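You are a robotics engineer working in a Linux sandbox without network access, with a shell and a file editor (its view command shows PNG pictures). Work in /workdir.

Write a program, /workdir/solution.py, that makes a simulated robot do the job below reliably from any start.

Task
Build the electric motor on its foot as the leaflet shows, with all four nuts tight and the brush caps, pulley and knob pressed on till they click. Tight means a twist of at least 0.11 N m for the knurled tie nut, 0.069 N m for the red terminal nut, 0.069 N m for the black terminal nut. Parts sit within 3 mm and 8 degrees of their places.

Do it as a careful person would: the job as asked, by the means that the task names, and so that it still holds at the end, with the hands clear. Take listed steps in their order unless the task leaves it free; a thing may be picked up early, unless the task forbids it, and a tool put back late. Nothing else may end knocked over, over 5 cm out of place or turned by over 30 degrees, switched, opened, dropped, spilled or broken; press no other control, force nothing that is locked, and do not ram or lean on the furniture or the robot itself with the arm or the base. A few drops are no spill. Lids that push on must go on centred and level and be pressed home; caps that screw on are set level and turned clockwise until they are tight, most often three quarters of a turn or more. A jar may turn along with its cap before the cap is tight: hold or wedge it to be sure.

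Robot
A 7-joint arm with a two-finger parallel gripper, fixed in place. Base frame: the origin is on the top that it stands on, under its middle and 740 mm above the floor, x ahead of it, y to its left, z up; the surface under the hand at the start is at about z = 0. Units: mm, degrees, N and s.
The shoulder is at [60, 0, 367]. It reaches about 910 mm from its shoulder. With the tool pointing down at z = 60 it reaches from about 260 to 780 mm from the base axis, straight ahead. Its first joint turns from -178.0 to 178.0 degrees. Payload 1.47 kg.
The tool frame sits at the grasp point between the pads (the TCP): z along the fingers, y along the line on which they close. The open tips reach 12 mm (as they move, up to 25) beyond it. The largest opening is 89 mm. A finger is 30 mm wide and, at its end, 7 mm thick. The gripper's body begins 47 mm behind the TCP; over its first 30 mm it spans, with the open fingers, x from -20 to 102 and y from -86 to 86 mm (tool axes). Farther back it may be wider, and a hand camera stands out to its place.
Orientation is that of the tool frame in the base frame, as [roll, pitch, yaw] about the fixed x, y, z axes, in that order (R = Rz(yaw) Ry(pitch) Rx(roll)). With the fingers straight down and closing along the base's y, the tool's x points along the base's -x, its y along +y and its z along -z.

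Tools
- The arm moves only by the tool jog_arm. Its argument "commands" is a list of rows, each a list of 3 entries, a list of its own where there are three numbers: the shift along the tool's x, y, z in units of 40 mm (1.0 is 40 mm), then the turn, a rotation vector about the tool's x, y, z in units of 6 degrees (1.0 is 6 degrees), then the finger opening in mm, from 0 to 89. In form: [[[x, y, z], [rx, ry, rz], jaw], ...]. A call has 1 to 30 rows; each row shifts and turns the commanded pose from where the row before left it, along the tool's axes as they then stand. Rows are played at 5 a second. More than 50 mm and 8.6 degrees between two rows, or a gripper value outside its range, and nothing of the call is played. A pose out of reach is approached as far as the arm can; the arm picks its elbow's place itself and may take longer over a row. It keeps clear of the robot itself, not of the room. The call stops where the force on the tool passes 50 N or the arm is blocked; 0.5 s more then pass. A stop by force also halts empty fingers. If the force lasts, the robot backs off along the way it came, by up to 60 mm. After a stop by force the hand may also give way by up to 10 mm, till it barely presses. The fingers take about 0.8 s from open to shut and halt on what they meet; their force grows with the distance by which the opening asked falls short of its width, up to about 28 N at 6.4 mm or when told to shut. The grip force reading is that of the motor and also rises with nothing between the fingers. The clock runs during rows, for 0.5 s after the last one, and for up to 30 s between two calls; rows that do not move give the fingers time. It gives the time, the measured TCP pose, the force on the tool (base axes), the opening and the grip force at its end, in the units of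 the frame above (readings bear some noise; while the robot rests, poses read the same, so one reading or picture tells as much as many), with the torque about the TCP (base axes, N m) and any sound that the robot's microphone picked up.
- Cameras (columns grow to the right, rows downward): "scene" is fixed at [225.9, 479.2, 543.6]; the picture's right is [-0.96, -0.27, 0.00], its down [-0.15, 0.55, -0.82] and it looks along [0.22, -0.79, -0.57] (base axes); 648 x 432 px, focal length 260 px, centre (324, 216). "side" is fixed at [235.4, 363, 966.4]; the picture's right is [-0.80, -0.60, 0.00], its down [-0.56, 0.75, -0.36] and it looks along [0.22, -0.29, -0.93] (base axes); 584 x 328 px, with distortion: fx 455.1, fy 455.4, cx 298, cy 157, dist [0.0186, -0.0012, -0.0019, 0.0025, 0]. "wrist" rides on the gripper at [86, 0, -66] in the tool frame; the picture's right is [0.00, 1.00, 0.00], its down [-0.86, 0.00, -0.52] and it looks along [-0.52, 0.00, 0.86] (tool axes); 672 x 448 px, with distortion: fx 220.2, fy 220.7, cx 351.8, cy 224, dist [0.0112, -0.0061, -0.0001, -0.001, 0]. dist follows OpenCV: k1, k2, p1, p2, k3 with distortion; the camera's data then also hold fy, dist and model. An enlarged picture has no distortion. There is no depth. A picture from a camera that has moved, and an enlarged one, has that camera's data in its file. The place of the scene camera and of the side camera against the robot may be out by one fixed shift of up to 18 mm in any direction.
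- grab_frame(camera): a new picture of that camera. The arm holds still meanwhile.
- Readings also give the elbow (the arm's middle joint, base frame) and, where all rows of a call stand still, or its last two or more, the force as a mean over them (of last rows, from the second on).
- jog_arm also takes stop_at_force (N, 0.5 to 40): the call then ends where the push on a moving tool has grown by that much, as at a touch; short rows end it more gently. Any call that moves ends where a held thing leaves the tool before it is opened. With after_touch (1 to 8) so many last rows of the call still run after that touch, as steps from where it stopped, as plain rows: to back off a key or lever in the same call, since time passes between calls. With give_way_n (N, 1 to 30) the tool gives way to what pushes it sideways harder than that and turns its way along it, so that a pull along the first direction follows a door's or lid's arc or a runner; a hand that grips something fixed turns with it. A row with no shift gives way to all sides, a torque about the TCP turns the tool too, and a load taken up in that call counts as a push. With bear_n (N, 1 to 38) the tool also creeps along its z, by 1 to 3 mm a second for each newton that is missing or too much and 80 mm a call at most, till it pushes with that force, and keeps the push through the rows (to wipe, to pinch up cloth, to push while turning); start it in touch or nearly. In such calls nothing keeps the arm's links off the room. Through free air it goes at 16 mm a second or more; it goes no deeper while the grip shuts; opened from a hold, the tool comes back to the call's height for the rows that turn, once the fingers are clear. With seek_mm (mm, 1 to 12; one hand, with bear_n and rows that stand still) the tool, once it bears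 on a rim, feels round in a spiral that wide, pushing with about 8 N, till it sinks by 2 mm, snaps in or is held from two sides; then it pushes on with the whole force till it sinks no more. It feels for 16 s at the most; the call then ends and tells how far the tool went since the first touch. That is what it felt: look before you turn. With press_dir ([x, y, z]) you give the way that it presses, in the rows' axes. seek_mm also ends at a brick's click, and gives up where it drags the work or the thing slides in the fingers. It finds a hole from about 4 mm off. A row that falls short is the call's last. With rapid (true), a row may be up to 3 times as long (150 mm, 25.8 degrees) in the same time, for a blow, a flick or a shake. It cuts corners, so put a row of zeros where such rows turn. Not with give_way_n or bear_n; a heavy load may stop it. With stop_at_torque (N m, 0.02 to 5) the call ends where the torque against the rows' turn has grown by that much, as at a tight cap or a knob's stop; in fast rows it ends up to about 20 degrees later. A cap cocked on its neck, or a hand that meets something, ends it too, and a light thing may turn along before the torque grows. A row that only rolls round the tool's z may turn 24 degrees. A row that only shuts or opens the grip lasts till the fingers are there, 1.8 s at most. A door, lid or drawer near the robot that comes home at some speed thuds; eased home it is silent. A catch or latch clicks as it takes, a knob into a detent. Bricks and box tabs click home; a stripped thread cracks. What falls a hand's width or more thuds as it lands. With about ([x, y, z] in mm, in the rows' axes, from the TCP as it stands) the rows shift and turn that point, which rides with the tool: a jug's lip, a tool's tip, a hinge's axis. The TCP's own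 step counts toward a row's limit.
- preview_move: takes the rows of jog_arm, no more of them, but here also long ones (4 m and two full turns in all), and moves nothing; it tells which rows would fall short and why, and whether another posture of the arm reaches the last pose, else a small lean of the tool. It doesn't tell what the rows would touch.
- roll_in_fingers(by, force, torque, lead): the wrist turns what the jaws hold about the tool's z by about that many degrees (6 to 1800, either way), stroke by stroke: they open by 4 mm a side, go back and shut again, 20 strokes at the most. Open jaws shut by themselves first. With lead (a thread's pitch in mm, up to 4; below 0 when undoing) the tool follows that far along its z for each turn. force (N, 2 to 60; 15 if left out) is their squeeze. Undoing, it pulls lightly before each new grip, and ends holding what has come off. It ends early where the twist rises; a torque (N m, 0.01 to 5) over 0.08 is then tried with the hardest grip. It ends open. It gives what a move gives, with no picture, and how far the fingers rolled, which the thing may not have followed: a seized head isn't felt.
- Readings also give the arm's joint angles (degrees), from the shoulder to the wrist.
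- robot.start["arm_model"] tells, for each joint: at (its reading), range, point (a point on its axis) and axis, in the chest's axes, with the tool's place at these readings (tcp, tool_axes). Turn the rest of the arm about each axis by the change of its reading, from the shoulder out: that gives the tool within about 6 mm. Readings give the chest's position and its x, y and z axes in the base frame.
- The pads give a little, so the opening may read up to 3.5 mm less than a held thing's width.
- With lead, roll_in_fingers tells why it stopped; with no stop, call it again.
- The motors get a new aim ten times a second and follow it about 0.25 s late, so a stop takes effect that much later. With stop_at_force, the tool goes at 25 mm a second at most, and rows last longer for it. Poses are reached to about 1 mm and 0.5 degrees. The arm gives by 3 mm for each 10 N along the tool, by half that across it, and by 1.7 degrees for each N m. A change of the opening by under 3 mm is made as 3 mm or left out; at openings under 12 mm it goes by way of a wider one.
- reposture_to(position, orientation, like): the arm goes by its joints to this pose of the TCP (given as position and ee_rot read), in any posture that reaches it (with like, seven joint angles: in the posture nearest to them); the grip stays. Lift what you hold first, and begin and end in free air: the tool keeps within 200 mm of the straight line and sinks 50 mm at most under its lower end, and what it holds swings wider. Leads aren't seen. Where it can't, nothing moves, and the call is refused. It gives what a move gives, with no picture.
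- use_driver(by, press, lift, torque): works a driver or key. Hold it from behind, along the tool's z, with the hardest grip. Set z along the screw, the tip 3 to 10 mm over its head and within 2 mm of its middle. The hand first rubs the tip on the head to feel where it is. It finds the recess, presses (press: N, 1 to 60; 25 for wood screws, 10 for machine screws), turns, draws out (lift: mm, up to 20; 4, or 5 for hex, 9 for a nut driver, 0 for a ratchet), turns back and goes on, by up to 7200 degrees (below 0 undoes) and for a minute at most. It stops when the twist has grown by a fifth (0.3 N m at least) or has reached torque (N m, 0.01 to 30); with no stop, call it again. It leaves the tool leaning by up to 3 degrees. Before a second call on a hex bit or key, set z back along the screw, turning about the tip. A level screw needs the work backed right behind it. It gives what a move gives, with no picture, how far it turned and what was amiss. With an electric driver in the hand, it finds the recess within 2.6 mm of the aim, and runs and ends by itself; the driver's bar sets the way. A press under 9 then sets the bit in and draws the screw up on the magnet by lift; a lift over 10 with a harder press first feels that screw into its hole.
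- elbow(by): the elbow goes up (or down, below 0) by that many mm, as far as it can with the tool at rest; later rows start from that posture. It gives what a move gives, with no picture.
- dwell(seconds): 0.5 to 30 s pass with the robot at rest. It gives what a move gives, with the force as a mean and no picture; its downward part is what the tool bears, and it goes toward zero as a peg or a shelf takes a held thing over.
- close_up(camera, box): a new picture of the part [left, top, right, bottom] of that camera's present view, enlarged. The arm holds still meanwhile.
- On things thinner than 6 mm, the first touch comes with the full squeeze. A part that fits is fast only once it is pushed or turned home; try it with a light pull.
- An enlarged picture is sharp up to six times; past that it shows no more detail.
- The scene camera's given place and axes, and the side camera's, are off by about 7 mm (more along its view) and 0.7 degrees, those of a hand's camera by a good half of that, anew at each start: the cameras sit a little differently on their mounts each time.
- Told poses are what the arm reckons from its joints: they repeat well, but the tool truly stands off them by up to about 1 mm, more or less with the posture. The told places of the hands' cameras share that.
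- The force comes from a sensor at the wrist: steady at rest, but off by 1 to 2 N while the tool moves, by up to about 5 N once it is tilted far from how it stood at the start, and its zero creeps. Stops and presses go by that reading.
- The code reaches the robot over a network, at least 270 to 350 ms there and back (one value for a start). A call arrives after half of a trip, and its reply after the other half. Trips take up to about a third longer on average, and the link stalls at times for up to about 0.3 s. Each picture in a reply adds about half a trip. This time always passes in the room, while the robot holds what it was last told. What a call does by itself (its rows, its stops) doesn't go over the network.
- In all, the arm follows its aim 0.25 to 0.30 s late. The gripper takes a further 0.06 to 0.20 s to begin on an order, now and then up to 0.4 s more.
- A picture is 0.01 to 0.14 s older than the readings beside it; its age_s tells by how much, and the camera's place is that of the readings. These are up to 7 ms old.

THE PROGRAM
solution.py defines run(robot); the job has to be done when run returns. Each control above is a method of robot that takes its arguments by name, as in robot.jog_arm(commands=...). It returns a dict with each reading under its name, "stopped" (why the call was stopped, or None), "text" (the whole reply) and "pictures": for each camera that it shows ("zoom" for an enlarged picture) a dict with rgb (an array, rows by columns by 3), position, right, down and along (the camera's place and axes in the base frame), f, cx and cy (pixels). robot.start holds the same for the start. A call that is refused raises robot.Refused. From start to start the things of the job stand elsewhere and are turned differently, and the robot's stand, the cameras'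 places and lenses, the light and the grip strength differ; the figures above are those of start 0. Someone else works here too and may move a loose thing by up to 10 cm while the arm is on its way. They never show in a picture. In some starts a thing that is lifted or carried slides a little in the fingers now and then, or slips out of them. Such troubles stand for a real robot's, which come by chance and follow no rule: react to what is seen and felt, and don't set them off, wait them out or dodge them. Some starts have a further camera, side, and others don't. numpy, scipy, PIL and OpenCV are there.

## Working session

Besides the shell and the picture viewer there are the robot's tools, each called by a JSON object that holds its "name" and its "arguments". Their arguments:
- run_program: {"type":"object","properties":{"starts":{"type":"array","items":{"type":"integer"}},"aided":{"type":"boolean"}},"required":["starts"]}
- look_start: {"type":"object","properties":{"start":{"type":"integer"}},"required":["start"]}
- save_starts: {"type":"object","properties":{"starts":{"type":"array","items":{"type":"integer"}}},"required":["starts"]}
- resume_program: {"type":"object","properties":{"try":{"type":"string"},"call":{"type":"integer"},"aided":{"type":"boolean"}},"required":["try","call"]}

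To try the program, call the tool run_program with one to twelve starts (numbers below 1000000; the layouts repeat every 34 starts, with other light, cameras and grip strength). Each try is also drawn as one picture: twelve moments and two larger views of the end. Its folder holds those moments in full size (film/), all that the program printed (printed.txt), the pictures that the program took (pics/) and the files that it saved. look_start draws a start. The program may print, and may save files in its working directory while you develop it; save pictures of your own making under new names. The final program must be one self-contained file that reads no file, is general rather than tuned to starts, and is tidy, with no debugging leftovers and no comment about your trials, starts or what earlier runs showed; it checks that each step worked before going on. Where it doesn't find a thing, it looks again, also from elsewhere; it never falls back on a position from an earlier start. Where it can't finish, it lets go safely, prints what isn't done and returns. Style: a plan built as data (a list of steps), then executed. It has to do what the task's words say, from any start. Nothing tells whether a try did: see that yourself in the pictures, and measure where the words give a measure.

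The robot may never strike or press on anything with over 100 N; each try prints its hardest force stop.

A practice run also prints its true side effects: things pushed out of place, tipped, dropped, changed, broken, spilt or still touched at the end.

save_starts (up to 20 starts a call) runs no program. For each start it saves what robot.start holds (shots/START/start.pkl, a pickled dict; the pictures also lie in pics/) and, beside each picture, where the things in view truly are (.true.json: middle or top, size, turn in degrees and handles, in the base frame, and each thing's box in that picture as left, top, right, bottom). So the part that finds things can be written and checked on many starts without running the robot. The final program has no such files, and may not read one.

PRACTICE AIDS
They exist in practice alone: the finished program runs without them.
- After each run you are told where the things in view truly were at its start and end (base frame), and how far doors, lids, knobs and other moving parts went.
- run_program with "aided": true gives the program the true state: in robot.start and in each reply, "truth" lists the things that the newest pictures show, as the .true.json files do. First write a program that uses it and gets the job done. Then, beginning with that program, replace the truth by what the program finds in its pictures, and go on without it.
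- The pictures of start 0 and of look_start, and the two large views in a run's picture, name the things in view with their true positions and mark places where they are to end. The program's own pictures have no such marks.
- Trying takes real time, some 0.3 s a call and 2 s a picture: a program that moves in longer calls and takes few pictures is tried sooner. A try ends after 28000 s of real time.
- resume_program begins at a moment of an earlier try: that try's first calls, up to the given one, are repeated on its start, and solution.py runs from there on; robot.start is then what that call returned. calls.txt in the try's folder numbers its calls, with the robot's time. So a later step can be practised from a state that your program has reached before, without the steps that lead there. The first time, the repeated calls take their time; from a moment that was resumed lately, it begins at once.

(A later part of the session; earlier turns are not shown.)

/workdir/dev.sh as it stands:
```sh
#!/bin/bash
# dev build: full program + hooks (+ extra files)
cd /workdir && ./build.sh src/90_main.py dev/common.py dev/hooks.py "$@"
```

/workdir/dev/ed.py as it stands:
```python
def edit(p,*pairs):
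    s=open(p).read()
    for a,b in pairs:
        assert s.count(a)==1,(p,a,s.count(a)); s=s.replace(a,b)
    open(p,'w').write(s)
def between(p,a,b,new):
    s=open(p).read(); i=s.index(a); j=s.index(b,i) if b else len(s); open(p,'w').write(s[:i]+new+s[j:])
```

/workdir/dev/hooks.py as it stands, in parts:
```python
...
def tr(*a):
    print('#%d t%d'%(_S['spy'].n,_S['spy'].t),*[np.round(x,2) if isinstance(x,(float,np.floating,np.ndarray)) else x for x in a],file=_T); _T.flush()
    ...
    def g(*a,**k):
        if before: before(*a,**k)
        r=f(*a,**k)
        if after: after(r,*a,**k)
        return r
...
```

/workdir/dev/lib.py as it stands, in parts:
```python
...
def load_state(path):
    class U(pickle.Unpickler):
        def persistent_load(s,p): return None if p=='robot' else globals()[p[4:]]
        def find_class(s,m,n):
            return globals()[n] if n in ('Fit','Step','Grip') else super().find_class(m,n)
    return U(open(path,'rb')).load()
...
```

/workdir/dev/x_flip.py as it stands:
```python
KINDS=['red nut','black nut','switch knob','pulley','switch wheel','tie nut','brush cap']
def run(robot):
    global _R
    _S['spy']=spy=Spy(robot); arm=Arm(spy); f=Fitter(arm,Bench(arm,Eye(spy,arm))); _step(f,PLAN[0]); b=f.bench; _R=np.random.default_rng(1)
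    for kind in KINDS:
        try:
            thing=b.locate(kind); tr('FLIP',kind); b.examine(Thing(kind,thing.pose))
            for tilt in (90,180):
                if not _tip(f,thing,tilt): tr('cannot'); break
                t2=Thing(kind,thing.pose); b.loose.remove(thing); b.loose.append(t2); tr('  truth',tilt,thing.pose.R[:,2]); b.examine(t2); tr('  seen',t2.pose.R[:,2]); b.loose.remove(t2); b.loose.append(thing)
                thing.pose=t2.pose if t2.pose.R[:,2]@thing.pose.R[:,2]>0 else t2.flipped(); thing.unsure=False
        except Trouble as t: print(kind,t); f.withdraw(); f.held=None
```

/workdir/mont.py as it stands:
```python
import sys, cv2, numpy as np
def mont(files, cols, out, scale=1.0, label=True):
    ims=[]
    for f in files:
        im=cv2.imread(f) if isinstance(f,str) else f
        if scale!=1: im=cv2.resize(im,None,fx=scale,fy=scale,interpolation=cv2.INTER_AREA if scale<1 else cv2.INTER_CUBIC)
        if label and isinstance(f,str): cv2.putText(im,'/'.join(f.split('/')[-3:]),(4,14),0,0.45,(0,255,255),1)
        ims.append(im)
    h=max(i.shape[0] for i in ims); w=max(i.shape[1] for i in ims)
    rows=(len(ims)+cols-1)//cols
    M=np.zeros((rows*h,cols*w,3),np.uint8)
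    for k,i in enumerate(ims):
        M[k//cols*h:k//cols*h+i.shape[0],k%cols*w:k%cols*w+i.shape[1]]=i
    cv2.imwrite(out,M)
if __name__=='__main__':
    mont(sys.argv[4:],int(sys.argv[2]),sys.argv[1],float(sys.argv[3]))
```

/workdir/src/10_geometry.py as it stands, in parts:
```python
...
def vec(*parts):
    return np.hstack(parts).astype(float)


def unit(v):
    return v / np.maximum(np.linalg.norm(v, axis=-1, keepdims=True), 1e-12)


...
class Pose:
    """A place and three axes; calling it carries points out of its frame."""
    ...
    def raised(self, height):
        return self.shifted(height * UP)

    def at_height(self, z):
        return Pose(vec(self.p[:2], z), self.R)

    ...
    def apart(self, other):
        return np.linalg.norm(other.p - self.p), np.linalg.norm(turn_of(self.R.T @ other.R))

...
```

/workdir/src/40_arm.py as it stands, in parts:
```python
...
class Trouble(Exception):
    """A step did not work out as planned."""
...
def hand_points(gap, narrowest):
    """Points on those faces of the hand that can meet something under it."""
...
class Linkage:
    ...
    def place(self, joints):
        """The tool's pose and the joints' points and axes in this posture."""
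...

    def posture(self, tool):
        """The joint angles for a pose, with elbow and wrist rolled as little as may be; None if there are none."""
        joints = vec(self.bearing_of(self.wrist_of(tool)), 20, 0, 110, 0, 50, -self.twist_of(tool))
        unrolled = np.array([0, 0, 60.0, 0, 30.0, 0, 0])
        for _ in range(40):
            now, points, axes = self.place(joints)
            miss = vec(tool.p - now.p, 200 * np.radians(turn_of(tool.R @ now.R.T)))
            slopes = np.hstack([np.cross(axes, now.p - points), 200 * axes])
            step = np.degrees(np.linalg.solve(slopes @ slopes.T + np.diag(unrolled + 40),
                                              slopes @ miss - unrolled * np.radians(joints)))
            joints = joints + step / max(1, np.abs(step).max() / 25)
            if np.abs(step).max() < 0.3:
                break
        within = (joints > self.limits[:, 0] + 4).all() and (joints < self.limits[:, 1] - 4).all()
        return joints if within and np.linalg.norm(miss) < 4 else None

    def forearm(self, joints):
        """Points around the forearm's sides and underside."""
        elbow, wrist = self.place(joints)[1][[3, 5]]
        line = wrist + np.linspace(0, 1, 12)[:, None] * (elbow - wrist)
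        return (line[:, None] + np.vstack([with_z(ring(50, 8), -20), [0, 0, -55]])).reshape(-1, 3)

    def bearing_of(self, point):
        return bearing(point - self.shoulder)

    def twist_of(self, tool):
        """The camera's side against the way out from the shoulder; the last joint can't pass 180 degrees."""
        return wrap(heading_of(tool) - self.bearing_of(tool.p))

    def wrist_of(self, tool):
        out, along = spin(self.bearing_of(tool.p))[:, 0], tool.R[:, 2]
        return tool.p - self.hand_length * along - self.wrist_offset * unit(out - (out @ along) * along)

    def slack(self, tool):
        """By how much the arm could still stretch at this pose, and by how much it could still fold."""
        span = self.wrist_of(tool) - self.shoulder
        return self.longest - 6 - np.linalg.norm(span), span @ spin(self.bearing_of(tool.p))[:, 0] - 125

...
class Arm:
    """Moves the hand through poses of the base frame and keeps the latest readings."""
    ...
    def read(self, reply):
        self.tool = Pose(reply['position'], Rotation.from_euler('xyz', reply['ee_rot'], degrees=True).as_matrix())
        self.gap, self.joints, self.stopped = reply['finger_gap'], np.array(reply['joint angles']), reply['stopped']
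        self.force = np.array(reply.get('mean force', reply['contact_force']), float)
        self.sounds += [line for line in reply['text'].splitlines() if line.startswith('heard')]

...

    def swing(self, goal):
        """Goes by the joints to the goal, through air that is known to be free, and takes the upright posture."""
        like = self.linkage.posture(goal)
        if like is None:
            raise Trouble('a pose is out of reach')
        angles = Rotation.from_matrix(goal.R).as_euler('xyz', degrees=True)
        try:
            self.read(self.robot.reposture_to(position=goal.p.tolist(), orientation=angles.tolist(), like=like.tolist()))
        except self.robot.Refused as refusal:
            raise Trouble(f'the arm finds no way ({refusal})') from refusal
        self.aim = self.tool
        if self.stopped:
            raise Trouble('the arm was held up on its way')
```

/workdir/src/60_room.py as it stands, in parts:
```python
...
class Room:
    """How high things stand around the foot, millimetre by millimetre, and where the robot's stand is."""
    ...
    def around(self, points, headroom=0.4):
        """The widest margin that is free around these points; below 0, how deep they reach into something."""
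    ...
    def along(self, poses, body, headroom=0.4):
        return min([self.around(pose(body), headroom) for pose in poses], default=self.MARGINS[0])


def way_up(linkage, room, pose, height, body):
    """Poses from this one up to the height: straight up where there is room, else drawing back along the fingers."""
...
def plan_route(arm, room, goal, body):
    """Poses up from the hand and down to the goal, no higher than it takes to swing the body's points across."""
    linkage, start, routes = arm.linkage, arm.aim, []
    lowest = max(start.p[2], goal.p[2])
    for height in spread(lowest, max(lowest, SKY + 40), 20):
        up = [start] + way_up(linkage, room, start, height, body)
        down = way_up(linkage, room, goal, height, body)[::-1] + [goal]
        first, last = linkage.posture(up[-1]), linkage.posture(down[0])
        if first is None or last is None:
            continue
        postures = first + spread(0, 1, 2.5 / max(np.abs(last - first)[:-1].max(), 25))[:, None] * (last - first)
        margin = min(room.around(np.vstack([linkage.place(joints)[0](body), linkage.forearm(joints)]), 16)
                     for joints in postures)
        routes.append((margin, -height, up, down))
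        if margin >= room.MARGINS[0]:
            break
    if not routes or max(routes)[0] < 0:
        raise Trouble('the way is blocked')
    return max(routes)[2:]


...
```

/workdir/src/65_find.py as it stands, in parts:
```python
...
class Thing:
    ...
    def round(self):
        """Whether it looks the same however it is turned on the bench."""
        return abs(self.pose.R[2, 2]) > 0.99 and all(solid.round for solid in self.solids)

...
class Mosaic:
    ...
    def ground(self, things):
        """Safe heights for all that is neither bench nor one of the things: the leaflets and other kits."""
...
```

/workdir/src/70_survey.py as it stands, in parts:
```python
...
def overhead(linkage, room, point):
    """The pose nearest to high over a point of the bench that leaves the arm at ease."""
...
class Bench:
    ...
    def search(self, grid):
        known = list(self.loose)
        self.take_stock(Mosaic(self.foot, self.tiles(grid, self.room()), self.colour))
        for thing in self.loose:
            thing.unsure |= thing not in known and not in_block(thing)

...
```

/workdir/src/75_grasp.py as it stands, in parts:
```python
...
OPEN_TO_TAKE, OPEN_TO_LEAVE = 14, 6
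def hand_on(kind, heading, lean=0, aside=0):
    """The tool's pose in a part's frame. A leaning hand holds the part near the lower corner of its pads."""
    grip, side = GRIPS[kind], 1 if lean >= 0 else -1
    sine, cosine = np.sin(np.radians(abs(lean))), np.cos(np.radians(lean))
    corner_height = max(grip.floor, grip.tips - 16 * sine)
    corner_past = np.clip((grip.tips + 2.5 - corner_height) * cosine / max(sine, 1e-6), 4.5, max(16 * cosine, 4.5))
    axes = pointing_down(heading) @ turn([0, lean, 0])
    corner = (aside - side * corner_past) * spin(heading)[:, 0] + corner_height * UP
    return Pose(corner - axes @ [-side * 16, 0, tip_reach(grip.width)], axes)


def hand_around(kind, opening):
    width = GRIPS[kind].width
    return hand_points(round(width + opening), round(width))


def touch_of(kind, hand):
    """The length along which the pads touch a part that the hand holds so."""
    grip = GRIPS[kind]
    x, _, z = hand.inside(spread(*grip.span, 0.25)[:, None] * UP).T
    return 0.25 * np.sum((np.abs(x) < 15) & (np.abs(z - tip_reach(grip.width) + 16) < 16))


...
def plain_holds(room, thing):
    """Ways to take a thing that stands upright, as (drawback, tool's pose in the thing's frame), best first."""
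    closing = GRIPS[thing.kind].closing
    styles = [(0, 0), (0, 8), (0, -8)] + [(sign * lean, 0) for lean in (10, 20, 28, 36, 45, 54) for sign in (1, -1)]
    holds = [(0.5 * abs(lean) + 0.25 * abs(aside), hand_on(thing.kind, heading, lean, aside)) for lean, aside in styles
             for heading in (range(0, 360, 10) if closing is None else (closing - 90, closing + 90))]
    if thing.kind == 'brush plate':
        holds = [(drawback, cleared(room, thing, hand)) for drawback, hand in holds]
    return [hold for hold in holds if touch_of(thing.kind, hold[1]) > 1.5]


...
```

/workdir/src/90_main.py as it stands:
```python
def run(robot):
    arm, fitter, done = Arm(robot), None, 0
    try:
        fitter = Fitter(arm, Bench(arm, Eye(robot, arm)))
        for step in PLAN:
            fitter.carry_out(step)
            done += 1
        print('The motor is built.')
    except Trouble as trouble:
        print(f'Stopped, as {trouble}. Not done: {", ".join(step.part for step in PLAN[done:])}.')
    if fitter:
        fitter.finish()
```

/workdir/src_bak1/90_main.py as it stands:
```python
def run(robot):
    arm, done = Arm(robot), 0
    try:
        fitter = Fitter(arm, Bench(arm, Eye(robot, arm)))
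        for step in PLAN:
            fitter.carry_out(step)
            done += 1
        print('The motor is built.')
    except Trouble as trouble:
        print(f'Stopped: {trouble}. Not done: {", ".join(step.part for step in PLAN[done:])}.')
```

{"name": "run_program", "arguments": {"starts": [45,49,51]}}

```text
start 45: the program ran to its end; ended at 716 s after 405 calls; force stops 0; side effects: none; picture: runs/029_start45/film.png
truly, at the start (base frame, mm): steel spacer middle [259.0, 315.0, 6.0], turned -150.0 degrees; brass spacer middle [220.0, 274.0, 8.0], turned 68.0 degrees; steel spacer middle [366.0, 264.0, 6.0], turned -91.0 degrees; brass spacer middle [231.0, 58.0, 8.0], turned 88.0 degrees; field core middle [471.0, 418.0, 9.0], turned -12.0 degrees; field coil middle [445.0, 161.0, 22.0], turned -59.0 degrees; motor armature middle [317.0, 289.0, 43.0], turned -162.0 degrees; brush plate middle [695.0, 366.0, 15.0], turned -12.0 degrees; carbon brush middle [330.0, 362.0, 16.0], turned 18.0 degrees; carbon brush middle [366.0, 374.0, 16.0], turned 18.0 degrees; copper switch wheel middle [537.0, 197.0, 6.0], turned -67.0 degrees; knurled tie nut middle [600.0, 371.0, 5.0], turned -146.0 degrees; knurled tie nut middle [686.0, 197.0, 5.0], turned 157.0 degrees; brush cap middle [368.0, 220.0, 8.0], turned 174.0 degrees; brush cap middle [647.0, 47.0, 8.0], turned -92.0 degrees; teal motor pulley middle [598.0, 444.0, 7.0], turned -175.0 degrees
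truly, at the end (base frame, mm): steel spacer middle [259.0, 315.0, 6.0], turned -150.0 degrees; brass spacer middle [220.0, 274.0, 8.0], turned 68.0 degrees; steel spacer middle [366.0, 264.0, 6.0], turned -91.0 degrees; brass spacer middle [231.0, 58.0, 8.0], turned 88.0 degrees; field core middle [471.0, 418.0, 9.0], turned -12.0 degrees; field coil middle [445.0, 161.0, 22.0], turned -59.0 degrees; motor armature middle [317.0, 289.0, 43.0], turned -162.0 degrees; brush plate middle [695.0, 366.0, 15.0], turned -12.0 degrees; carbon brush middle [330.0, 362.0, 16.0], turned 18.0 degrees; carbon brush middle [366.0, 374.0, 16.0], turned 18.0 degrees; copper switch wheel middle [536.0, 207.0, 6.0], turned -80.0 degrees; knurled tie nut middle [568.0, 37.0, 5.0], turned 103.0 degrees; knurled tie nut middle [686.0, 197.0, 5.0], turned 157.0 degrees; brush cap middle [368.0, 220.0, 8.0], turned 174.0 degrees; brush cap middle [647.0, 47.0, 8.0], turned -92.0 degrees; teal motor pulley middle [101.0, 457.0, 7.0], turned 155.0 degrees
red nut it is not where it was
switch knob the arm finds no way (it found no way there; nothing moved)
switch wheel it does not come up with the hand
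tie nut the arm finds no way (it found no way there; nothing moved)
brush cap the way is blocked

start 49: the program ran to its end; ended at 980 s after 505 calls; force stops 0; side effects: em brush cap1 is still touched; picture: runs/029_start49/film.png
truly, at the start (base frame, mm): steel spacer middle [519.0, 154.0, 6.0], turned -50.0 degrees; brass spacer middle [390.0, 115.0, 8.0], turned 84.0 degrees; steel spacer middle [88.0, 285.0, 6.0], turned -104.0 degrees; brass spacer middle [373.0, 150.0, 8.0], turned 149.0 degrees; field core middle [310.0, 316.0, 9.0], turned -76.0 degrees; field coil middle [227.0, 186.0, 22.0], turned 102.0 degrees; motor armature middle [333.0, 207.0, 43.0], turned -122.0 degrees; brush plate middle [658.0, 382.0, 15.0], turned -9.0 degrees; copper switch wheel middle [475.0, 411.0, 6.0], turned -38.0 degrees; knurled tie nut middle [409.0, 200.0, 5.0], turned -168.0 degrees; knurled tie nut middle [462.0, 193.0, 5.0], turned -117.0 degrees; brush cap middle [499.0, 98.0, 8.0], turned -31.0 degrees; brush cap middle [664.0, 306.0, 8.0], turned -160.0 degrees; teal motor pulley middle [415.0, 404.0, 7.0], turned -151.0 degrees; cream switch knob middle [628.0, 311.0, 7.0], turned -113.0 degrees; red terminal nut middle [572.0, 163.0, 6.0], turned -31.0 degrees
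truly, at the end (base frame, mm): steel spacer middle [519.0, 154.0, 6.0], turned -50.0 degrees; brass spacer middle [390.0, 115.0, 8.0], turned 84.0 degrees; steel spacer middle [88.0, 285.0, 6.0], turned -104.0 degrees; brass spacer middle [373.0, 150.0, 8.0], turned 149.0 degrees; field core middle [310.0, 316.0, 9.0], turned -76.0 degrees; field coil middle [227.0, 186.0, 22.0], turned 102.0 degrees; motor armature middle [333.0, 207.0, 43.0], turned -122.0 degrees; brush plate middle [658.0, 382.0, 15.0], turned -9.0 degrees; copper switch wheel middle [318.0, 449.0, 6.0], turned 96.0 degrees; knurled tie nut middle [409.0, 200.0, 5.0], turned -168.0 degrees; knurled tie nut middle [124.0, 459.0, 10.0], turned 138.0 degrees; brush cap middle [499.0, 98.0, 8.0], turned -31.0 degrees; brush cap middle [584.0, 94.0, 161.0], turned 59.0 degrees; teal motor pulley middle [238.0, 432.0, 13.0], turned -28.0 degrees; cream switch knob middle [533.0, -64.0, 7.0], turned -131.0 degrees; red terminal nut middle [461.0, 37.0, 6.0], turned -119.0 degrees
switch knob the arm finds no way (it found no way there; nothing moved)
switch wheel the arm was held up on its way
tie nut the arm finds no way (it found no way there; nothing moved)
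brush cap the arm finds no way (it found no way there; nothing moved)

start 51: the program ran to its end; ended at 714 s after 405 calls; force stops 0; side effects: none; picture: runs/029_start51/film.png
truly, at the start (base frame, mm): steel spacer middle [539.0, 413.0, 6.0], turned -66.0 degrees; brass spacer middle [642.0, 115.0, 8.0], turned 91.0 degrees; steel spacer middle [490.0, 31.0, 6.0], turned -16.0 degrees; brass spacer middle [666.0, 387.0, 8.0], turned -157.0 degrees; field core middle [631.0, 244.0, 9.0], turned -158.0 degrees; field coil middle [521.0, 279.0, 22.0], turned 132.0 degrees; motor armature middle [796.0, 285.0, 43.0], turned 142.0 degrees; brush plate middle [321.0, 43.0, 15.0], turned -109.0 degrees; carbon brush middle [742.0, 214.0, 16.0], turned -114.0 degrees; carbon brush middle [726.0, 179.0, 16.0], turned -114.0 degrees; copper switch wheel middle [195.0, 32.0, 6.0], turned 66.0 degrees; knurled tie nut middle [393.0, -92.0, 5.0], turned -83.0 degrees; knurled tie nut middle [548.0, 23.0, 5.0], turned -180.0 degrees; brush cap middle [383.0, 355.0, 8.0], turned 109.0 degrees; brush cap middle [467.0, -27.0, 8.0], turned 40.0 degrees; teal motor pulley middle [380.0, -171.0, 7.0], turned 31.0 degrees
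truly, at the end (base frame, mm): steel spacer middle [539.0, 413.0, 6.0], turned -66.0 degrees; brass spacer middle [642.0, 115.0, 8.0], turned 91.0 degrees; steel spacer middle [490.0, 31.0, 6.0], turned -16.0 degrees; brass spacer middle [666.0, 387.0, 8.0], turned -157.0 degrees; field core middle [631.0, 244.0, 9.0], turned -158.0 degrees; field coil middle [521.0, 279.0, 22.0], turned 132.0 degrees; motor armature middle [796.0, 285.0, 43.0], turned 142.0 degrees; brush plate middle [321.0, 43.0, 15.0], turned -109.0 degrees; carbon brush middle [742.0, 214.0, 16.0], turned -114.0 degrees; carbon brush middle [726.0, 179.0, 16.0], turned -114.0 degrees; copper switch wheel middle [196.0, 32.0, 6.0], turned 66.0 degrees; knurled tie nut middle [393.0, -92.0, 5.0], turned -83.0 degrees; knurled tie nut middle [639.0, 69.0, 5.0], turned 93.0 degrees; brush cap middle [383.0, 355.0, 8.0], turned 109.0 degrees; brush cap middle [462.0, -110.0, 8.0], turned -137.0 degrees; teal motor pulley middle [379.0, 260.0, 7.0], turned 133.0 degrees
black nut the arm finds no way (it found no way there; nothing moved)
switch knob the arm finds no way (it found no way there; nothing moved)
pulley it is not where it was
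switch wheel the arm was held up on its way
tie nut the arm finds no way (it found no way there; nothing moved)
```

```bash
cd /workdir/runs && grep -v "fit pick" 029_start51/trace.txt | cut -c1-200 | sed 's/stopped in row/S/; s/the force on.*//' | head -90; for s in 45 49; do grep TROUBLE 029_start$s/trace.txt | cut -c1-220; done
```

```text
#94 t119 stock missing [] low []
#94 t119 STEP 0 steel spacer sounds 
#94 t119 FLIP red nut
#106 t163   EXAMINE red nut False o003 views 3 clarity 0.0 at [306.91 -69.49   0.  ] lean 0.0 was [306.91 -69.49   0.  ] 0.0 paint 0.76
#106 t163 cannot
#106 t163 FLIP black nut
#118 t184   EXAMINE black nut False o006 views 3 clarity 0.0 at [274.55  47.97   0.  ] lean 0.0 was [274.55  47.97   0.  ] 0.0 paint 0.7
#129 t203 TROUBLE the arm finds no way (it found no way there; nothing moved) in swing travel carry [260.  40. 131.] 19.6 None
#132 t209 FLIP switch knob
#144 t232   EXAMINE switch knob False o011 views 3 clarity 0.0 at [-52.57 -87.91   0.  ] lean 0.0 was [-52.57 -87.91   0.  ] 0.0 paint 0.76
#155 t250 TROUBLE the arm finds no way (it found no way there; nothing moved) in swing travel carry [ -49. -103.   72.] 16.1 None
#158 t257 FLIP pulley
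#170 t280   EXAMINE pulley True o016 views 3 clarity 0.67 at [302.62 143.17   9.55] lean 180.0 was [302.5  142.61   0.  ] 0.0 paint 0.61
#185 t310   gauge carry pulley o019 rise -4.5 clarity 0.7 SLIDE
#187 t318    play {'stop_at_force': 3} part [ -25.72 -158.34   15.98] F [ 1.7 -2.2  1.2] gap 25.9 S 20: the force ['heard: thud']
#190 t323   truth 90 [-0.82 -0.57 -0.  ]
#202 t343   EXAMINE pulley False o022 views 3 clarity 0.12 at [ -26.46 -160.4    13.7 ] lean 94.55 was [ -25.87 -158.96   13.  ] 90.0 paint 0.16
#202 t343   seen [-0.82 -0.57 -0.08]
#206 t351 TROUBLE it is not where it was in pick _tip run [ -40. -158.   66.] 40.0 None
#224 t377 stock missing [] low [('pulley', [-2.0, -163.0, 13.0], 180), ('black nut', [175.0, -80.0, 21.0], 90)]
#224 t377 FLIP switch wheel
#236 t408   EXAMINE switch wheel False o026 views 3 clarity 0.0 at [ 289.08 -131.53    0.  ] lean 0.0 was [ 289.08 -131.53    0.  ] 0.0 paint 0.39
#243 t426    play {'stop_at_force': 3} part [ 277.5  -133.81   31.2 ] F [-1.3  2.  -1.3] gap 28.1 None ['heard: thud']
#251 t436 TROUBLE the arm was held up on its way in swing travel carry [ 277. -134.   93.] 6.0 the held thing left the tool; the commanded pose is now the measured one
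#269 t463 stock missing [] low [('switch knob', [4.0, -87.0, 0.0], 0), ('pulley', [-2.0, -163.0, 13.0], 180)]
#269 t463 FLIP tie nut
#281 t488   EXAMINE tie nut False o031 views 3 clarity 0.0 at [ 46.63 124.16   0.  ] lean 0.0 was [ 46.63 124.16   0.  ] 0.0 paint 0.58
#295 t515   gauge carry tie nut o034 rise -1.0 clarity 0.64 
#297 t521    play {'stop_at_force': 3} part [ 23.69 120.09  13.68] F [-1.3  1.6 -0.4] gap 19.2 S 12: the force ['heard: thud']
#300 t527   truth 90 [0.64 0.77 0.  ]
#312 t545   EXAMINE tie nut False o037 views 3 clarity 0.32 at [ 23.58 119.75  10.99] lean 98.63 was [ 23.75 120.33   9.59] 90.0 paint 0.48
#312 t545   seen [ 0.71  0.69 -0.15]
#319 t559    play {'stop_at_force': 3} part [ 36.89 115.89  28.4 ] F [ 0.4 -1.4  2.7] gap 32.9 None ['heard: thud']
#325 t568 TROUBLE the arm finds no way (it found no way there; nothing moved) in swing travel carry [ 38. 116. 162.] 19.6 None
#328 t573 FLIP brush cap
#340 t595   EXAMINE brush cap False o042 views 3 clarity 0.0 at [139.04 102.92   0.  ] lean 0.0 was [139.04 102.92   0.  ] 0.0 paint 0.81
#353 t621   gauge carry brush cap o045 rise -0.5 clarity 0.82 
#355 t626    play {'stop_at_force': 3} part [166.08  98.    14.31] F [-1.6  1.5  0. ] gap 14.4 S 9: the force  ['heard: thud']
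#358 t631   truth 90 [0.91 0.42 0.  ]
#370 t650   EXAMINE brush cap True o048 views 3 clarity 0.75 at [169.    99.84   6.97] lean 90.0 was [165.9   97.85   6.97] 90.0 paint 0.75
#370 t650   seen [0.88 0.48 0.  ]
#377 t665    play {'stop_at_force': 3} part [173.57  98.37  29.2 ] F [ 1.  -1.5  0.7] gap 28.3 S 8: the force  ['heard: thud']
#385 t678   gauge carry brush cap o051 rise -3.5 clarity 0.79 SLIDE
#387 t686    play {'stop_at_force': 3} part [200.27 159.44  15.13] F [-0.1  2.2 -0.6] gap 14.4 S 18: the force ['heard: thud']
#390 t690   truth 180 [-0.  0. -1.]
#402 t713   EXAMINE brush cap True o054 views 3 clarity 0.8 at [200.71 157.57  16.5 ] lean 180.0 was [200.  160.   16.5] 180.0 paint 0.86
#402 t713   seen [ 0. -0. -1.]
#110 t166 TROUBLE it is not where it was in pick _tip run [ 108. -104.   64.] 33.2 None
#226 t384 TROUBLE the arm finds no way (it found no way there; nothing moved) in swing travel carry [-257.  151.  271.] 16.0 None
#324 t570 TROUBLE it does not come up with the hand in pick _tip run [  37. -116.   38.] 6.0 stopped in row 3: the held thing left the tool; the commanded pose is now the measured one
#397 t705 TROUBLE the arm finds no way (it found no way there; nothing moved) in swing travel carry [ -55. -260.  172.] 19.6 None
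#400 t710 TROUBLE the way is blocked in plan_route travel pictures_around [ -57. -258.  206.] 19.6 None
#298 t570 TROUBLE the arm finds no way (it found no way there; nothing moved) in swing travel carry [  94. -267.  106.] 15.6 None
#366 t713 TROUBLE the arm was held up on its way in swing travel carry [-131.  234.  216.] 6.0 the held thing left the tool; the commanded pose is now the measured one
#439 t855 TROUBLE the arm finds no way (it found no way there; nothing moved) in swing travel carry [-385.  152.   72.] 19.5 None
#499 t973 TROUBLE the arm finds no way (it found no way there; nothing moved) in swing travel carry [  64. -193.   73.] 14.3 None
```

```bash
cd /workdir/runs && grep -A1 -E "^#(12[89]|15[45]|32[45]) " 029_start51/calls_full.txt | cut -c1-330; cd ..; python3 mont.py v/a.png 4 0.52 runs/029_start51/o/0{17,18,19,20,27,28,34,35,38,39,46,49,50,51,52,53}_*
```

```text
#128 jog_arm {'commands': 3, 'stop_at_force': 15}
   time: 201.7 | position: [337.1, -69.6, 41.6] | ee_rot: [-179.8, -53.9, -105.3] | contact_force: [-1.2, 2.8, -1.4] | ft_torque: [-0.4, -0.07, 0.22] | finger_gap: 19.6 | gripper_force: 21.1 | joint angles: [23.9, 34.2, -8.3, 140.6, -52.5, 53.2, 171.3] | elbow: [253.0, 77.2, 580.2] | joints allow a turn about the tool's z of: [9
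#129 jog_arm {'commands': 5}
   time: 203.8 | position: [337.1, -69.1, 131.1] | ee_rot: [-179.8, -53.9, -105.2] | contact_force: [-0.9, 2.8, -1.4] | ft_torque: [-0.39, -0.05, 0.19] | finger_gap: 19.6 | gripper_force: 22.0 | joint angles: [24.7, 15.3, -7.9, 146.6, -47.9, 63.3, 161.7] | elbow: [179.1, 47.0, 635.8] | joints allow a turn about the tool's z of: 
--
#154 jog_arm {'commands': 3, 'stop_at_force': 15}
   time: 249.2 | position: [454.3, 251.8, 41.0] | ee_rot: [-179.7, -54.1, -35.2] | contact_force: [1.5, 0.1, -0.7] | ft_torque: [-0.06, 0.06, -0.12] | finger_gap: 16.1 | gripper_force: 20.5 | joint angles: [66.6, 43.1, -15.2, 122.1, -74.0, 46.0, 158.0] | elbow: [167.1, 212.0, 545.9] | joints allow a turn about the tool's z of: [
#155 jog_arm {'commands': 2}
   time: 250.6 | position: [454.1, 250.7, 72.3] | ee_rot: [179.8, -53.9, -35.1] | contact_force: [1.4, 0.3, -0.8] | ft_torque: [-0.07, 0.04, -0.13] | finger_gap: 16.1 | gripper_force: 20.8 | joint angles: [66.6, 37.5, -15.2, 124.8, -72.3, 47.6, 154.2] | elbow: [160.0, 195.0, 569.0] | joints allow a turn about the tool's z of: [2
--
#324 jog_arm {'commands': 3, 'stop_at_force': 15}
   time: 565.6 | position: [548.5, 35.1, 41.2] | ee_rot: [179.8, 20.1, -135.5] | contact_force: [0.6, -1.6, -0.1] | ft_torque: [0.22, 0.08, 0.08] | finger_gap: 19.6 | gripper_force: 22.0 | joint angles: [-26.0, 38.0, 26.3, 133.3, 11.8, -1.1, 117.2] | elbow: [266.2, -73.9, 568.9] | joints allow a turn about the tool's z of: [100.
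#325 jog_arm {'commands': 6}
   time: 568.0 | position: [548.0, 34.5, 162.3] | ee_rot: [179.8, 20.1, -135.6] | contact_force: [0.6, -1.5, -0.1] | ft_torque: [0.21, 0.08, 0.08] | finger_gap: 19.6 | gripper_force: 21.8 | joint angles: [-32.9, 16.0, 34.3, 136.6, 18.8, 16.7, 117.4] | elbow: [178.9, -42.0, 636.9] | joints allow a turn about the tool's z of: [70.
```

View /workdir/v/a.png

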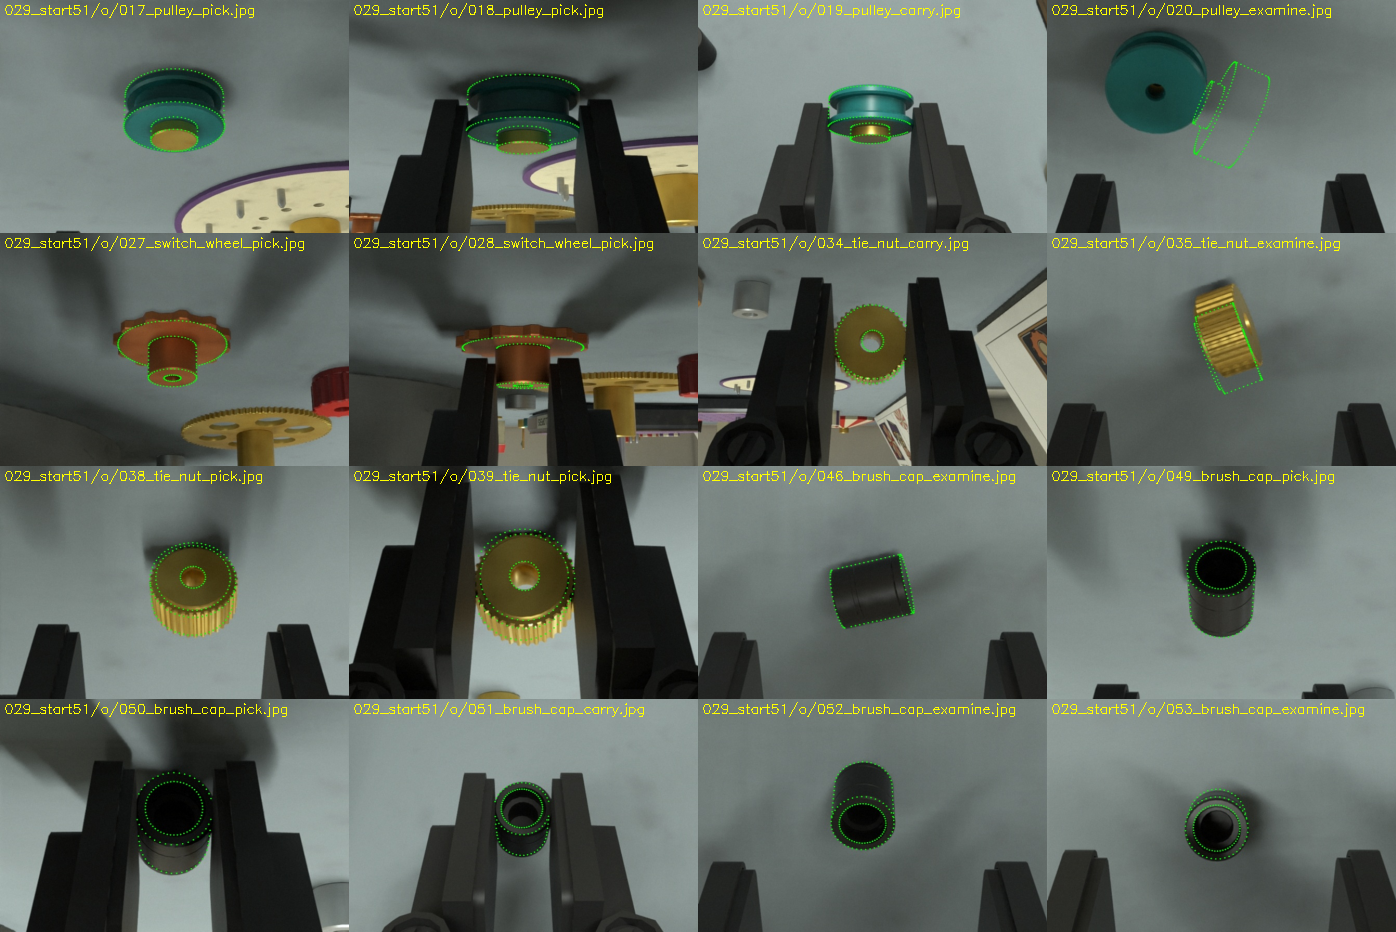

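```bash
cd /workdir && cat > dev/x_probe.py <<'EOF'
def _swing(arm,goal):
    L=arm.linkage; like=L.posture(goal); now=arm.joints.copy()
    def rp(g,lk):
        try:
            arm.read(arm.robot.reposture_to(position=g.p.tolist(),orientation=Rotation.from_matrix(g.R).as_euler('xyz',degrees=True).tolist(),**({} if lk is None else dict(like=lk.tolist())))); arm.aim=arm.tool; return True
        except arm.robot.Refused as r: tr('   refused',str(r)[:80]); return False
    if rp(goal,like): return
    tr('REFUSED from',now,'to',like,arm.tool.p,goal.p,'lean',180-goal.lean,'tw',L.twist_of(goal))
    P=np.array([L.place(now+s*(like-now))[0].p for s in np.linspace(0,1,11)]); tr('   path z',P[:,2].round(),'off',np.linalg.norm(np.cross(P-P[0],unit(P[-1]-P[0])),axis=1).max())
    for s in (.25,.5,.75,.9,1):
        j=now+s*(like-now); tr('   hop',s,rp(L.place(j)[0] if s<1 else goal,j),arm.joints)
    if goal.apart(arm.tool)[1]>1: raise Trouble('no way')
Arm.swing=_swing
KINDS=['black nut','switch knob','tie nut']
EOF
./dev.sh dev/x_sab.py dev/x_flip.py dev/x_probe.py
```

```text
2101 solution.py
```

{"name": "run_program", "arguments": {"starts": [51]}}

```text
start 51: the program ran to its end; ended at 264 s after 159 calls; force stops 0; side effects: none; picture: runs/030_start51/film.png
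truly, at the start (base frame, mm): steel spacer middle [539.0, 413.0, 6.0], turned -66.0 degrees; brass spacer middle [642.0, 115.0, 8.0], turned 91.0 degrees; steel spacer middle [490.0, 31.0, 6.0], turned -16.0 degrees; brass spacer middle [666.0, 387.0, 8.0], turned -157.0 degrees; field core middle [631.0, 244.0, 9.0], turned -158.0 degrees; field coil middle [521.0, 279.0, 22.0], turned 132.0 degrees; motor armature middle [796.0, 285.0, 43.0], turned 142.0 degrees; brush plate middle [321.0, 43.0, 15.0], turned -109.0 degrees; carbon brush middle [742.0, 214.0, 16.0], turned -114.0 degrees; carbon brush middle [726.0, 179.0, 16.0], turned -114.0 degrees; copper switch wheel middle [195.0, 32.0, 6.0], turned 66.0 degrees; knurled tie nut middle [393.0, -92.0, 5.0], turned -83.0 degrees; knurled tie nut middle [548.0, 23.0, 5.0], turned -180.0 degrees; brush cap middle [383.0, 355.0, 8.0], turned 109.0 degrees; brush cap middle [467.0, -27.0, 8.0], turned 40.0 degrees; teal motor pulley middle [380.0, -171.0, 7.0], turned 31.0 degrees
truly, at the end (base frame, mm): steel spacer middle [539.0, 413.0, 6.0], turned -66.0 degrees; brass spacer middle [642.0, 115.0, 8.0], turned 91.0 degrees; steel spacer middle [490.0, 31.0, 6.0], turned -16.0 degrees; brass spacer middle [666.0, 387.0, 8.0], turned -157.0 degrees; field core middle [631.0, 244.0, 9.0], turned -158.0 degrees; field coil middle [521.0, 279.0, 22.0], turned 132.0 degrees; motor armature middle [796.0, 285.0, 43.0], turned 142.0 degrees; brush plate middle [321.0, 43.0, 15.0], turned -109.0 degrees; carbon brush middle [742.0, 214.0, 16.0], turned -114.0 degrees; carbon brush middle [726.0, 179.0, 16.0], turned -114.0 degrees; copper switch wheel middle [195.0, 32.0, 6.0], turned 66.0 degrees; knurled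 tie nut middle [393.0, -92.0, 5.0], turned -83.0 degrees; knurled tie nut middle [548.0, 23.0, 5.0], turned -180.0 degrees; brush cap middle [383.0, 355.0, 8.0], turned 109.0 degrees; brush cap middle [467.0, -27.0, 8.0], turned 40.0 degrees; teal motor pulley middle [380.0, -171.0, 7.0], turned 31.0 degrees
black nut the arm was held up on its way
A look is left out: the way is blocked.
A look is left out: the way is blocked.
A look is left out: the way is blocked.
A look is left out: the way is blocked.
switch knob the bench cannot be looked at
A look is left out: the way is blocked.
A look is left out: the way is blocked.
A look is left out: the way is blocked.
A look is left out: the way is blocked.
tie nut the bench cannot be looked at
```

```bash
cd /workdir/runs && grep -E "REFUSED|path z|hop|refused|FLIP|TROUBLE|EXAM|truth|seen" 030_start51/trace.txt | cut -c1-230
```

```text
#94 t125 FLIP black nut
#106 t169   EXAMINE black nut False o003 views 3 clarity 0.0 at [274.71  48.2    0.  ] lean 0.0 was [274.71  48.2    0.  ] 0.0 paint 0.7
#116 t186    refused it found no way there; nothing moved
#116 t186 REFUSED from [ 24.3  23.7  -8.2 144.4 -49.8  58.6 165.8] to [55.51 42.25 -0.86 97.64 -2.72 75.89 -3.84] [337.2 -69.3  91.9] [320.27 346.72  92.37] lean 35.9 tw 6.91
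#116 t186    path z [92. 92. 91. 90. 89. 88. 88. 87. 88. 89. 92.] off 61.23
#117 t188    hop 0.25 True [ 32.1  28.5  -6.2 132.6 -38.2  63.  123.9]
#118 t190    hop 0.5 True [ 39.8  32.9  -4.4 121.1 -26.3  67.3  80.9]
#119 t192    hop 0.75 True [ 47.1  37.7  -2.  109.2 -14.9  71.8  38.7]
#120 t194    hop 0.9 True [ 51.6  40.3  -0.6 102.4  -8.1  74.2  13.7]
#121 t195    hop 1 True [54.5 42.3  0.2 97.4 -3.4 76.2 -3.3]
#128 t207   truth 90 [0.5  0.87 0.  ]
#140 t226   EXAMINE black nut True o009 views 3 clarity 0.62 at [  -9.88 -262.21    9.3 ] lean 90.0 was [   5.8  -258.45    9.24] 90.0 paint 0.5
#140 t226   seen [-0.5  -0.87  0.  ]
#152 t252 TROUBLE the arm was held up on its way in go travel carry [  14. -255.  180.] 11.2 stopped in row 7: the held thing left the tool; the commanded pose is now the measured one
#154 t255 TROUBLE the way is blocked in plan_route travel tiles [  14. -255.  201.] 11.5 None
#154 t255 TROUBLE the way is blocked in plan_route travel tiles [  14. -255.  201.] 11.5 None
#154 t255 TROUBLE the way is blocked in plan_route travel tiles [  14. -255.  201.] 11.5 None
#154 t255 TROUBLE the way is blocked in plan_route travel tiles [  14. -255.  201.] 11.5 None
#154 t255 TROUBLE the bench cannot be looked at in tiles search locate [  14. -255.  201.] 11.5 None
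#156 t259 TROUBLE the way is blocked in plan_route travel tiles [  14. -255.  221.] 11.2 None
#156 t259 TROUBLE the way is blocked in plan_route travel tiles [  14. -255.  221.] 11.2 None
#156 t259 TROUBLE the way is blocked in plan_route travel tiles [  14. -255.  221.] 11.2 None
#156 t259 TROUBLE the way is blocked in plan_route travel tiles [  14. -255.  221.] 11.2 None
#156 t259 TROUBLE the bench cannot be looked at in tiles search locate [  14. -255.  221.] 11.2 None
```

```bash
cd /workdir && python3 - <<'EOF'
exec(open('/workdir/dev/ed.py').read())
between('/workdir/src/40_arm.py','    def swing(self, goal):',None,'''    def swing(self, goal, like=None, halvings=3):
        """Goes by the joints to the goal, through air that is known to be free, and takes the upright posture."""
        like = self.linkage.posture(goal) if like is None else like
        if like is None:
            raise Trouble('a pose is out of reach')
        angles = Rotation.from_matrix(goal.R).as_euler('xyz', degrees=True)
        try:
            self.read(self.robot.reposture_to(position=goal.p.tolist(), orientation=angles.tolist(), like=like.tolist()))
        except self.robot.Refused as refusal:
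            if not halvings:
                raise Trouble('the arm finds no way') from refusal
            middle = (self.joints + like) / 2
            self.swing(self.linkage.place(middle)[0], middle, halvings - 1)
            self.swing(goal, like, halvings - 1)
        self.aim = self.tool
        if self.stopped:
            raise Trouble('the arm was held up on its way')
''')
edit('/workdir/src/40_arm.py',('''    def posture(self, tool):
        """The joint angles for a pose, with elbow and wrist rolled as little as may be; None if there are none."""
        joints = vec(self.bearing_of(self.wrist_of(tool)), 20, 0, 110, 0, 50, -self.twist_of(tool))
        unrolled = np.array([0, 0, 60.0, 0, 30.0, 0, 0])
''','''    def posture(self, tool, near=None):
        """The joint angles for a pose, near those given or with elbow and wrist rolled least; None if there are none."""
        first = vec(self.bearing_of(self.wrist_of(tool)), 20, 0, 110, 0, 50, -self.twist_of(tool)) if near is None else near
        joints, stiffness = first, np.array([0, 0, 60.0, 0, 30.0, 0, 0])
'''),('''np.diag(unrolled + 40),
                                              slopes @ miss - unrolled * np.radians(joints)))''','''np.diag(stiffness + 40),
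                                              slopes @ miss - stiffness * np.radians(joints - first)))'''),
('''        within = (joints > self.limits[:, 0] + 4).all() and (joints < self.limits[:, 1] - 4).all()
        return joints if within and np.linalg.norm(miss) < 4 else None''','''        within = (joints > self.limits[:, 0] + 4).all() and (joints < self.limits[:, 1] - 4).all()
        return joints if np.linalg.norm(miss) < 4 and (within or near is not None) else None'''))
edit('/workdir/src/60_room.py',("linkage.posture(up[-1]), ","linkage.posture(up[-1], arm.joints), "))
edit('/workdir/src/75_grasp.py',("np.clip((grip.tips + 2.5 - corner_height) * cosine / max(sine, 1e-6), 4.5, max(16 * cosine, 4.5))","min((grip.tips + 2.5 - corner_height) / max(sine, 1e-6), 16) * cosine"),
("""    styles = [(0, 0), (0, 8), (0, -8)] + [(sign * lean, 0) for lean in (10, 20, 28, 36, 45, 54) for sign in (1, -1)]
""","""    styles = [(0, 0), (0, 8), (0, -8)] + [(sign * lean, 0) for lean in (10, 20, 28, 36) for sign in (1, -1)]
    styles += [(45, 0), (-45, 0), (54, 0), (54, -2), (60, 0), (60, -2)]
"""),("range(0, 360, 10) if closing is None else (closing - 90","range(0, 360, 10 if lean < 50 else 4) if closing is None else (closing - 90"))
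EOF
cat > dev/t1.py <<'EOF'
exec(open('/workdir/dev/lib.py').read())
import re
f=load_state('runs/030_start51/state_0.pkl')['f']; b=f.bench; arm=f.arm; L=f.linkage
l=open('runs/030_start51/calls_full.txt').read().split('#154 ')[1].split('\n')[1]; g=lambda k:eval(re.search(k+r': (\[.*?\])',l)[1])
arm.aim=arm.tool=Pose(g('position'),Rotation.from_euler('xyz',g('ee_rot'),degrees=True).as_matrix()); arm.joints=np.array(g('joint angles')); print(arm.joints,180-arm.tool.lean,L.twist_of(arm.tool),L.posture(arm.tool),L.limits.T)
room=b.room(); r=plan_route(arm,room,overhead(L,Room(b.foot),b.foot.p),hand_points(89,11)); print(len(r[0]),len(r[1]))
f=load_state('runs/028_start46/state_15.pkl')['f']; b=f.bench; L=f.linkage
b.ground[640+186:640+215,:]=0; b.ground[:640+186,520+190:]=np.minimum(b.ground[:640+186,520+190:],np.maximum(1.8*(np.arange(190,520)-192),0))
th=[t for t in b.loose if t.kind=='black nut'][0]; room=b.room(th); body=hand_around(th.kind,OPEN_TO_TAKE)
for d,h in plain_holds(room,th):
    t=th.pose*h; sl=min(L.slack(t)+L.slack(t.raised(25))); m=room.around(t(body))
    if sl>-8 and m>-20 and abs(L.twist_of(t))<160: print(d,'tw',round(L.twist_of(t)),'slack',round(sl),'m',round(float(m),1),'post',L.posture(t) is not None,'way',round(float(room.along(way_up(L,room,t,t.p[2]+120,body),body)),1),touch_of(th.kind,h))
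EOF
python3 dev/t1.py
```

```text
[ 74.4  19.7 -33.7 171.7 -22.6 -65.7   7.9] 54.202265735066376 8.12205875681019 [ 40.69  16.13   1.09 172.72 -16.37 -62.57  -3.88] [[-175. -116. -175.   -3. -175.  -95. -175.]
 [ 175.  118.  175.  181.  175.  178.  175.]]Traceback (most recent call last):
  File "/workdir/dev/t1.py", line 6, in <module>
    room=b.room(); r=plan_route(arm,room,overhead(L,Room(b.foot),b.foot.p),hand_points(89,11)); print(len(r[0]),len(r[1]))
                     ~~~~~~~~~~^^^^^^^^^^^^^^^^^^^^^^^^^^^^^^^^^^^^^^^^^^^^^^^^^^^^^^^^^^^^^^^
  File "/workdir/src/60_room.py", line 102, in plan_route
    raise Trouble('the way is blocked')
Trouble: the way is blocked
```

```bash
cd /workdir && cat > dev/t2.py <<'EOF'
exec(open('/workdir/dev/t1.py').read().split('room=b.room(); r=')[0])
room=b.room(); body=hand_points(89,11); goal=overhead(L,Room(b.foot),b.foot.p); print(arm.tool.p,L.slack(arm.tool),L.wrist_of(arm.tool),goal.p)
for h in (330,370):
    up=way_up(L,room,arm.aim,h,body); first=L.posture(up[-1],arm.joints); last=L.posture(goal.at_height(h)); print(h,up[-1].p,first,last)
    if first is not None:
        for s in np.linspace(0,1,6): j=first+s*(last-first); print(L.place(j)[0].p,room.around(L.place(j)[0](body),16),room.around(L.forearm(j),16),L.place(j)[1][[3,5]].ravel())
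EOF
python3 dev/t2.py
```

```text
[ 74.4  19.7 -33.7 171.7 -22.6 -65.7   7.9] 54.202265735066376 8.12205875681019 [ 40.69  16.13   1.09 172.72 -16.37 -62.57  -3.88] [[-175. -116. -175.   -3. -175.  -95. -175.]
 [ 175.  118.  175.  181.  175.  178.  175.]]
[302.5 313.3 200.8] (np.float64(468.921092563693), np.float64(27.49136389579141)) [165.78 111.04 285.06] [492.82 143.22 330.  ]
330 [302.5 313.3 330. ] [ 62.34 -33.21 -22.88 175.04 -22.73 -16.38   1.44] [ 18.31  -2.58  -0.   119.4   -0.    63.18  -0.01]
[302.57 313.25 330.  ] 12 -16.12427206533141 [  22.48 -115.8   638.71  182.57  100.12  412.8 ]
[380.69 281.81 321.46] 12 12 [ 20.46 -81.42 650.65 231.58 114.72 450.04]
[437.26 241.58 318.21] 12 12 [ 28.26 -49.12 658.95 279.69 124.59 486.04]
[472.4  201.68 318.49] 12 12 [ 44.85 -21.4  663.6  327.25 129.51 519.5 ]
[489.35 168.1  321.98] 12 12 [ 68.59  -0.39 664.64 374.41 128.35 549.78]
[492.82 143.22 330.  ] 12 12 [ 97.39  12.31 662.16 420.75 119.29 576.81]
370 [302.5 313.3 370. ] [ 63.81 -42.8  -23.76 171.6  -27.97  -3.65   6.47] [ 18.31  -4.03  -0.   114.35  -0.    69.68  -0.01]
[302.54 313.27 370.  ] 12 -4.320437397462129 [   6.82 -156.35  614.72  188.37   97.12  453.23]
[383.3  274.95 367.53] 12 12 [   0.37 -114.06  635.47  233.39  108.52  496.02]
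[438.83 231.52 367.8 ] 12 12 [  7.02 -72.75 650.81 278.03 118.14 535.04]
[472.07 192.5  368.22] 12 12 [ 25.75 -36.25 660.54 323.82 124.94 568.57]
[488.2  162.83 368.31] 12 12 [ 54.48  -7.85 664.6  371.54 126.41 595.79]
[492.82 143.22 370.  ] 12 12 [ 90.3    9.96 663.06 420.75 119.29 616.81]
```

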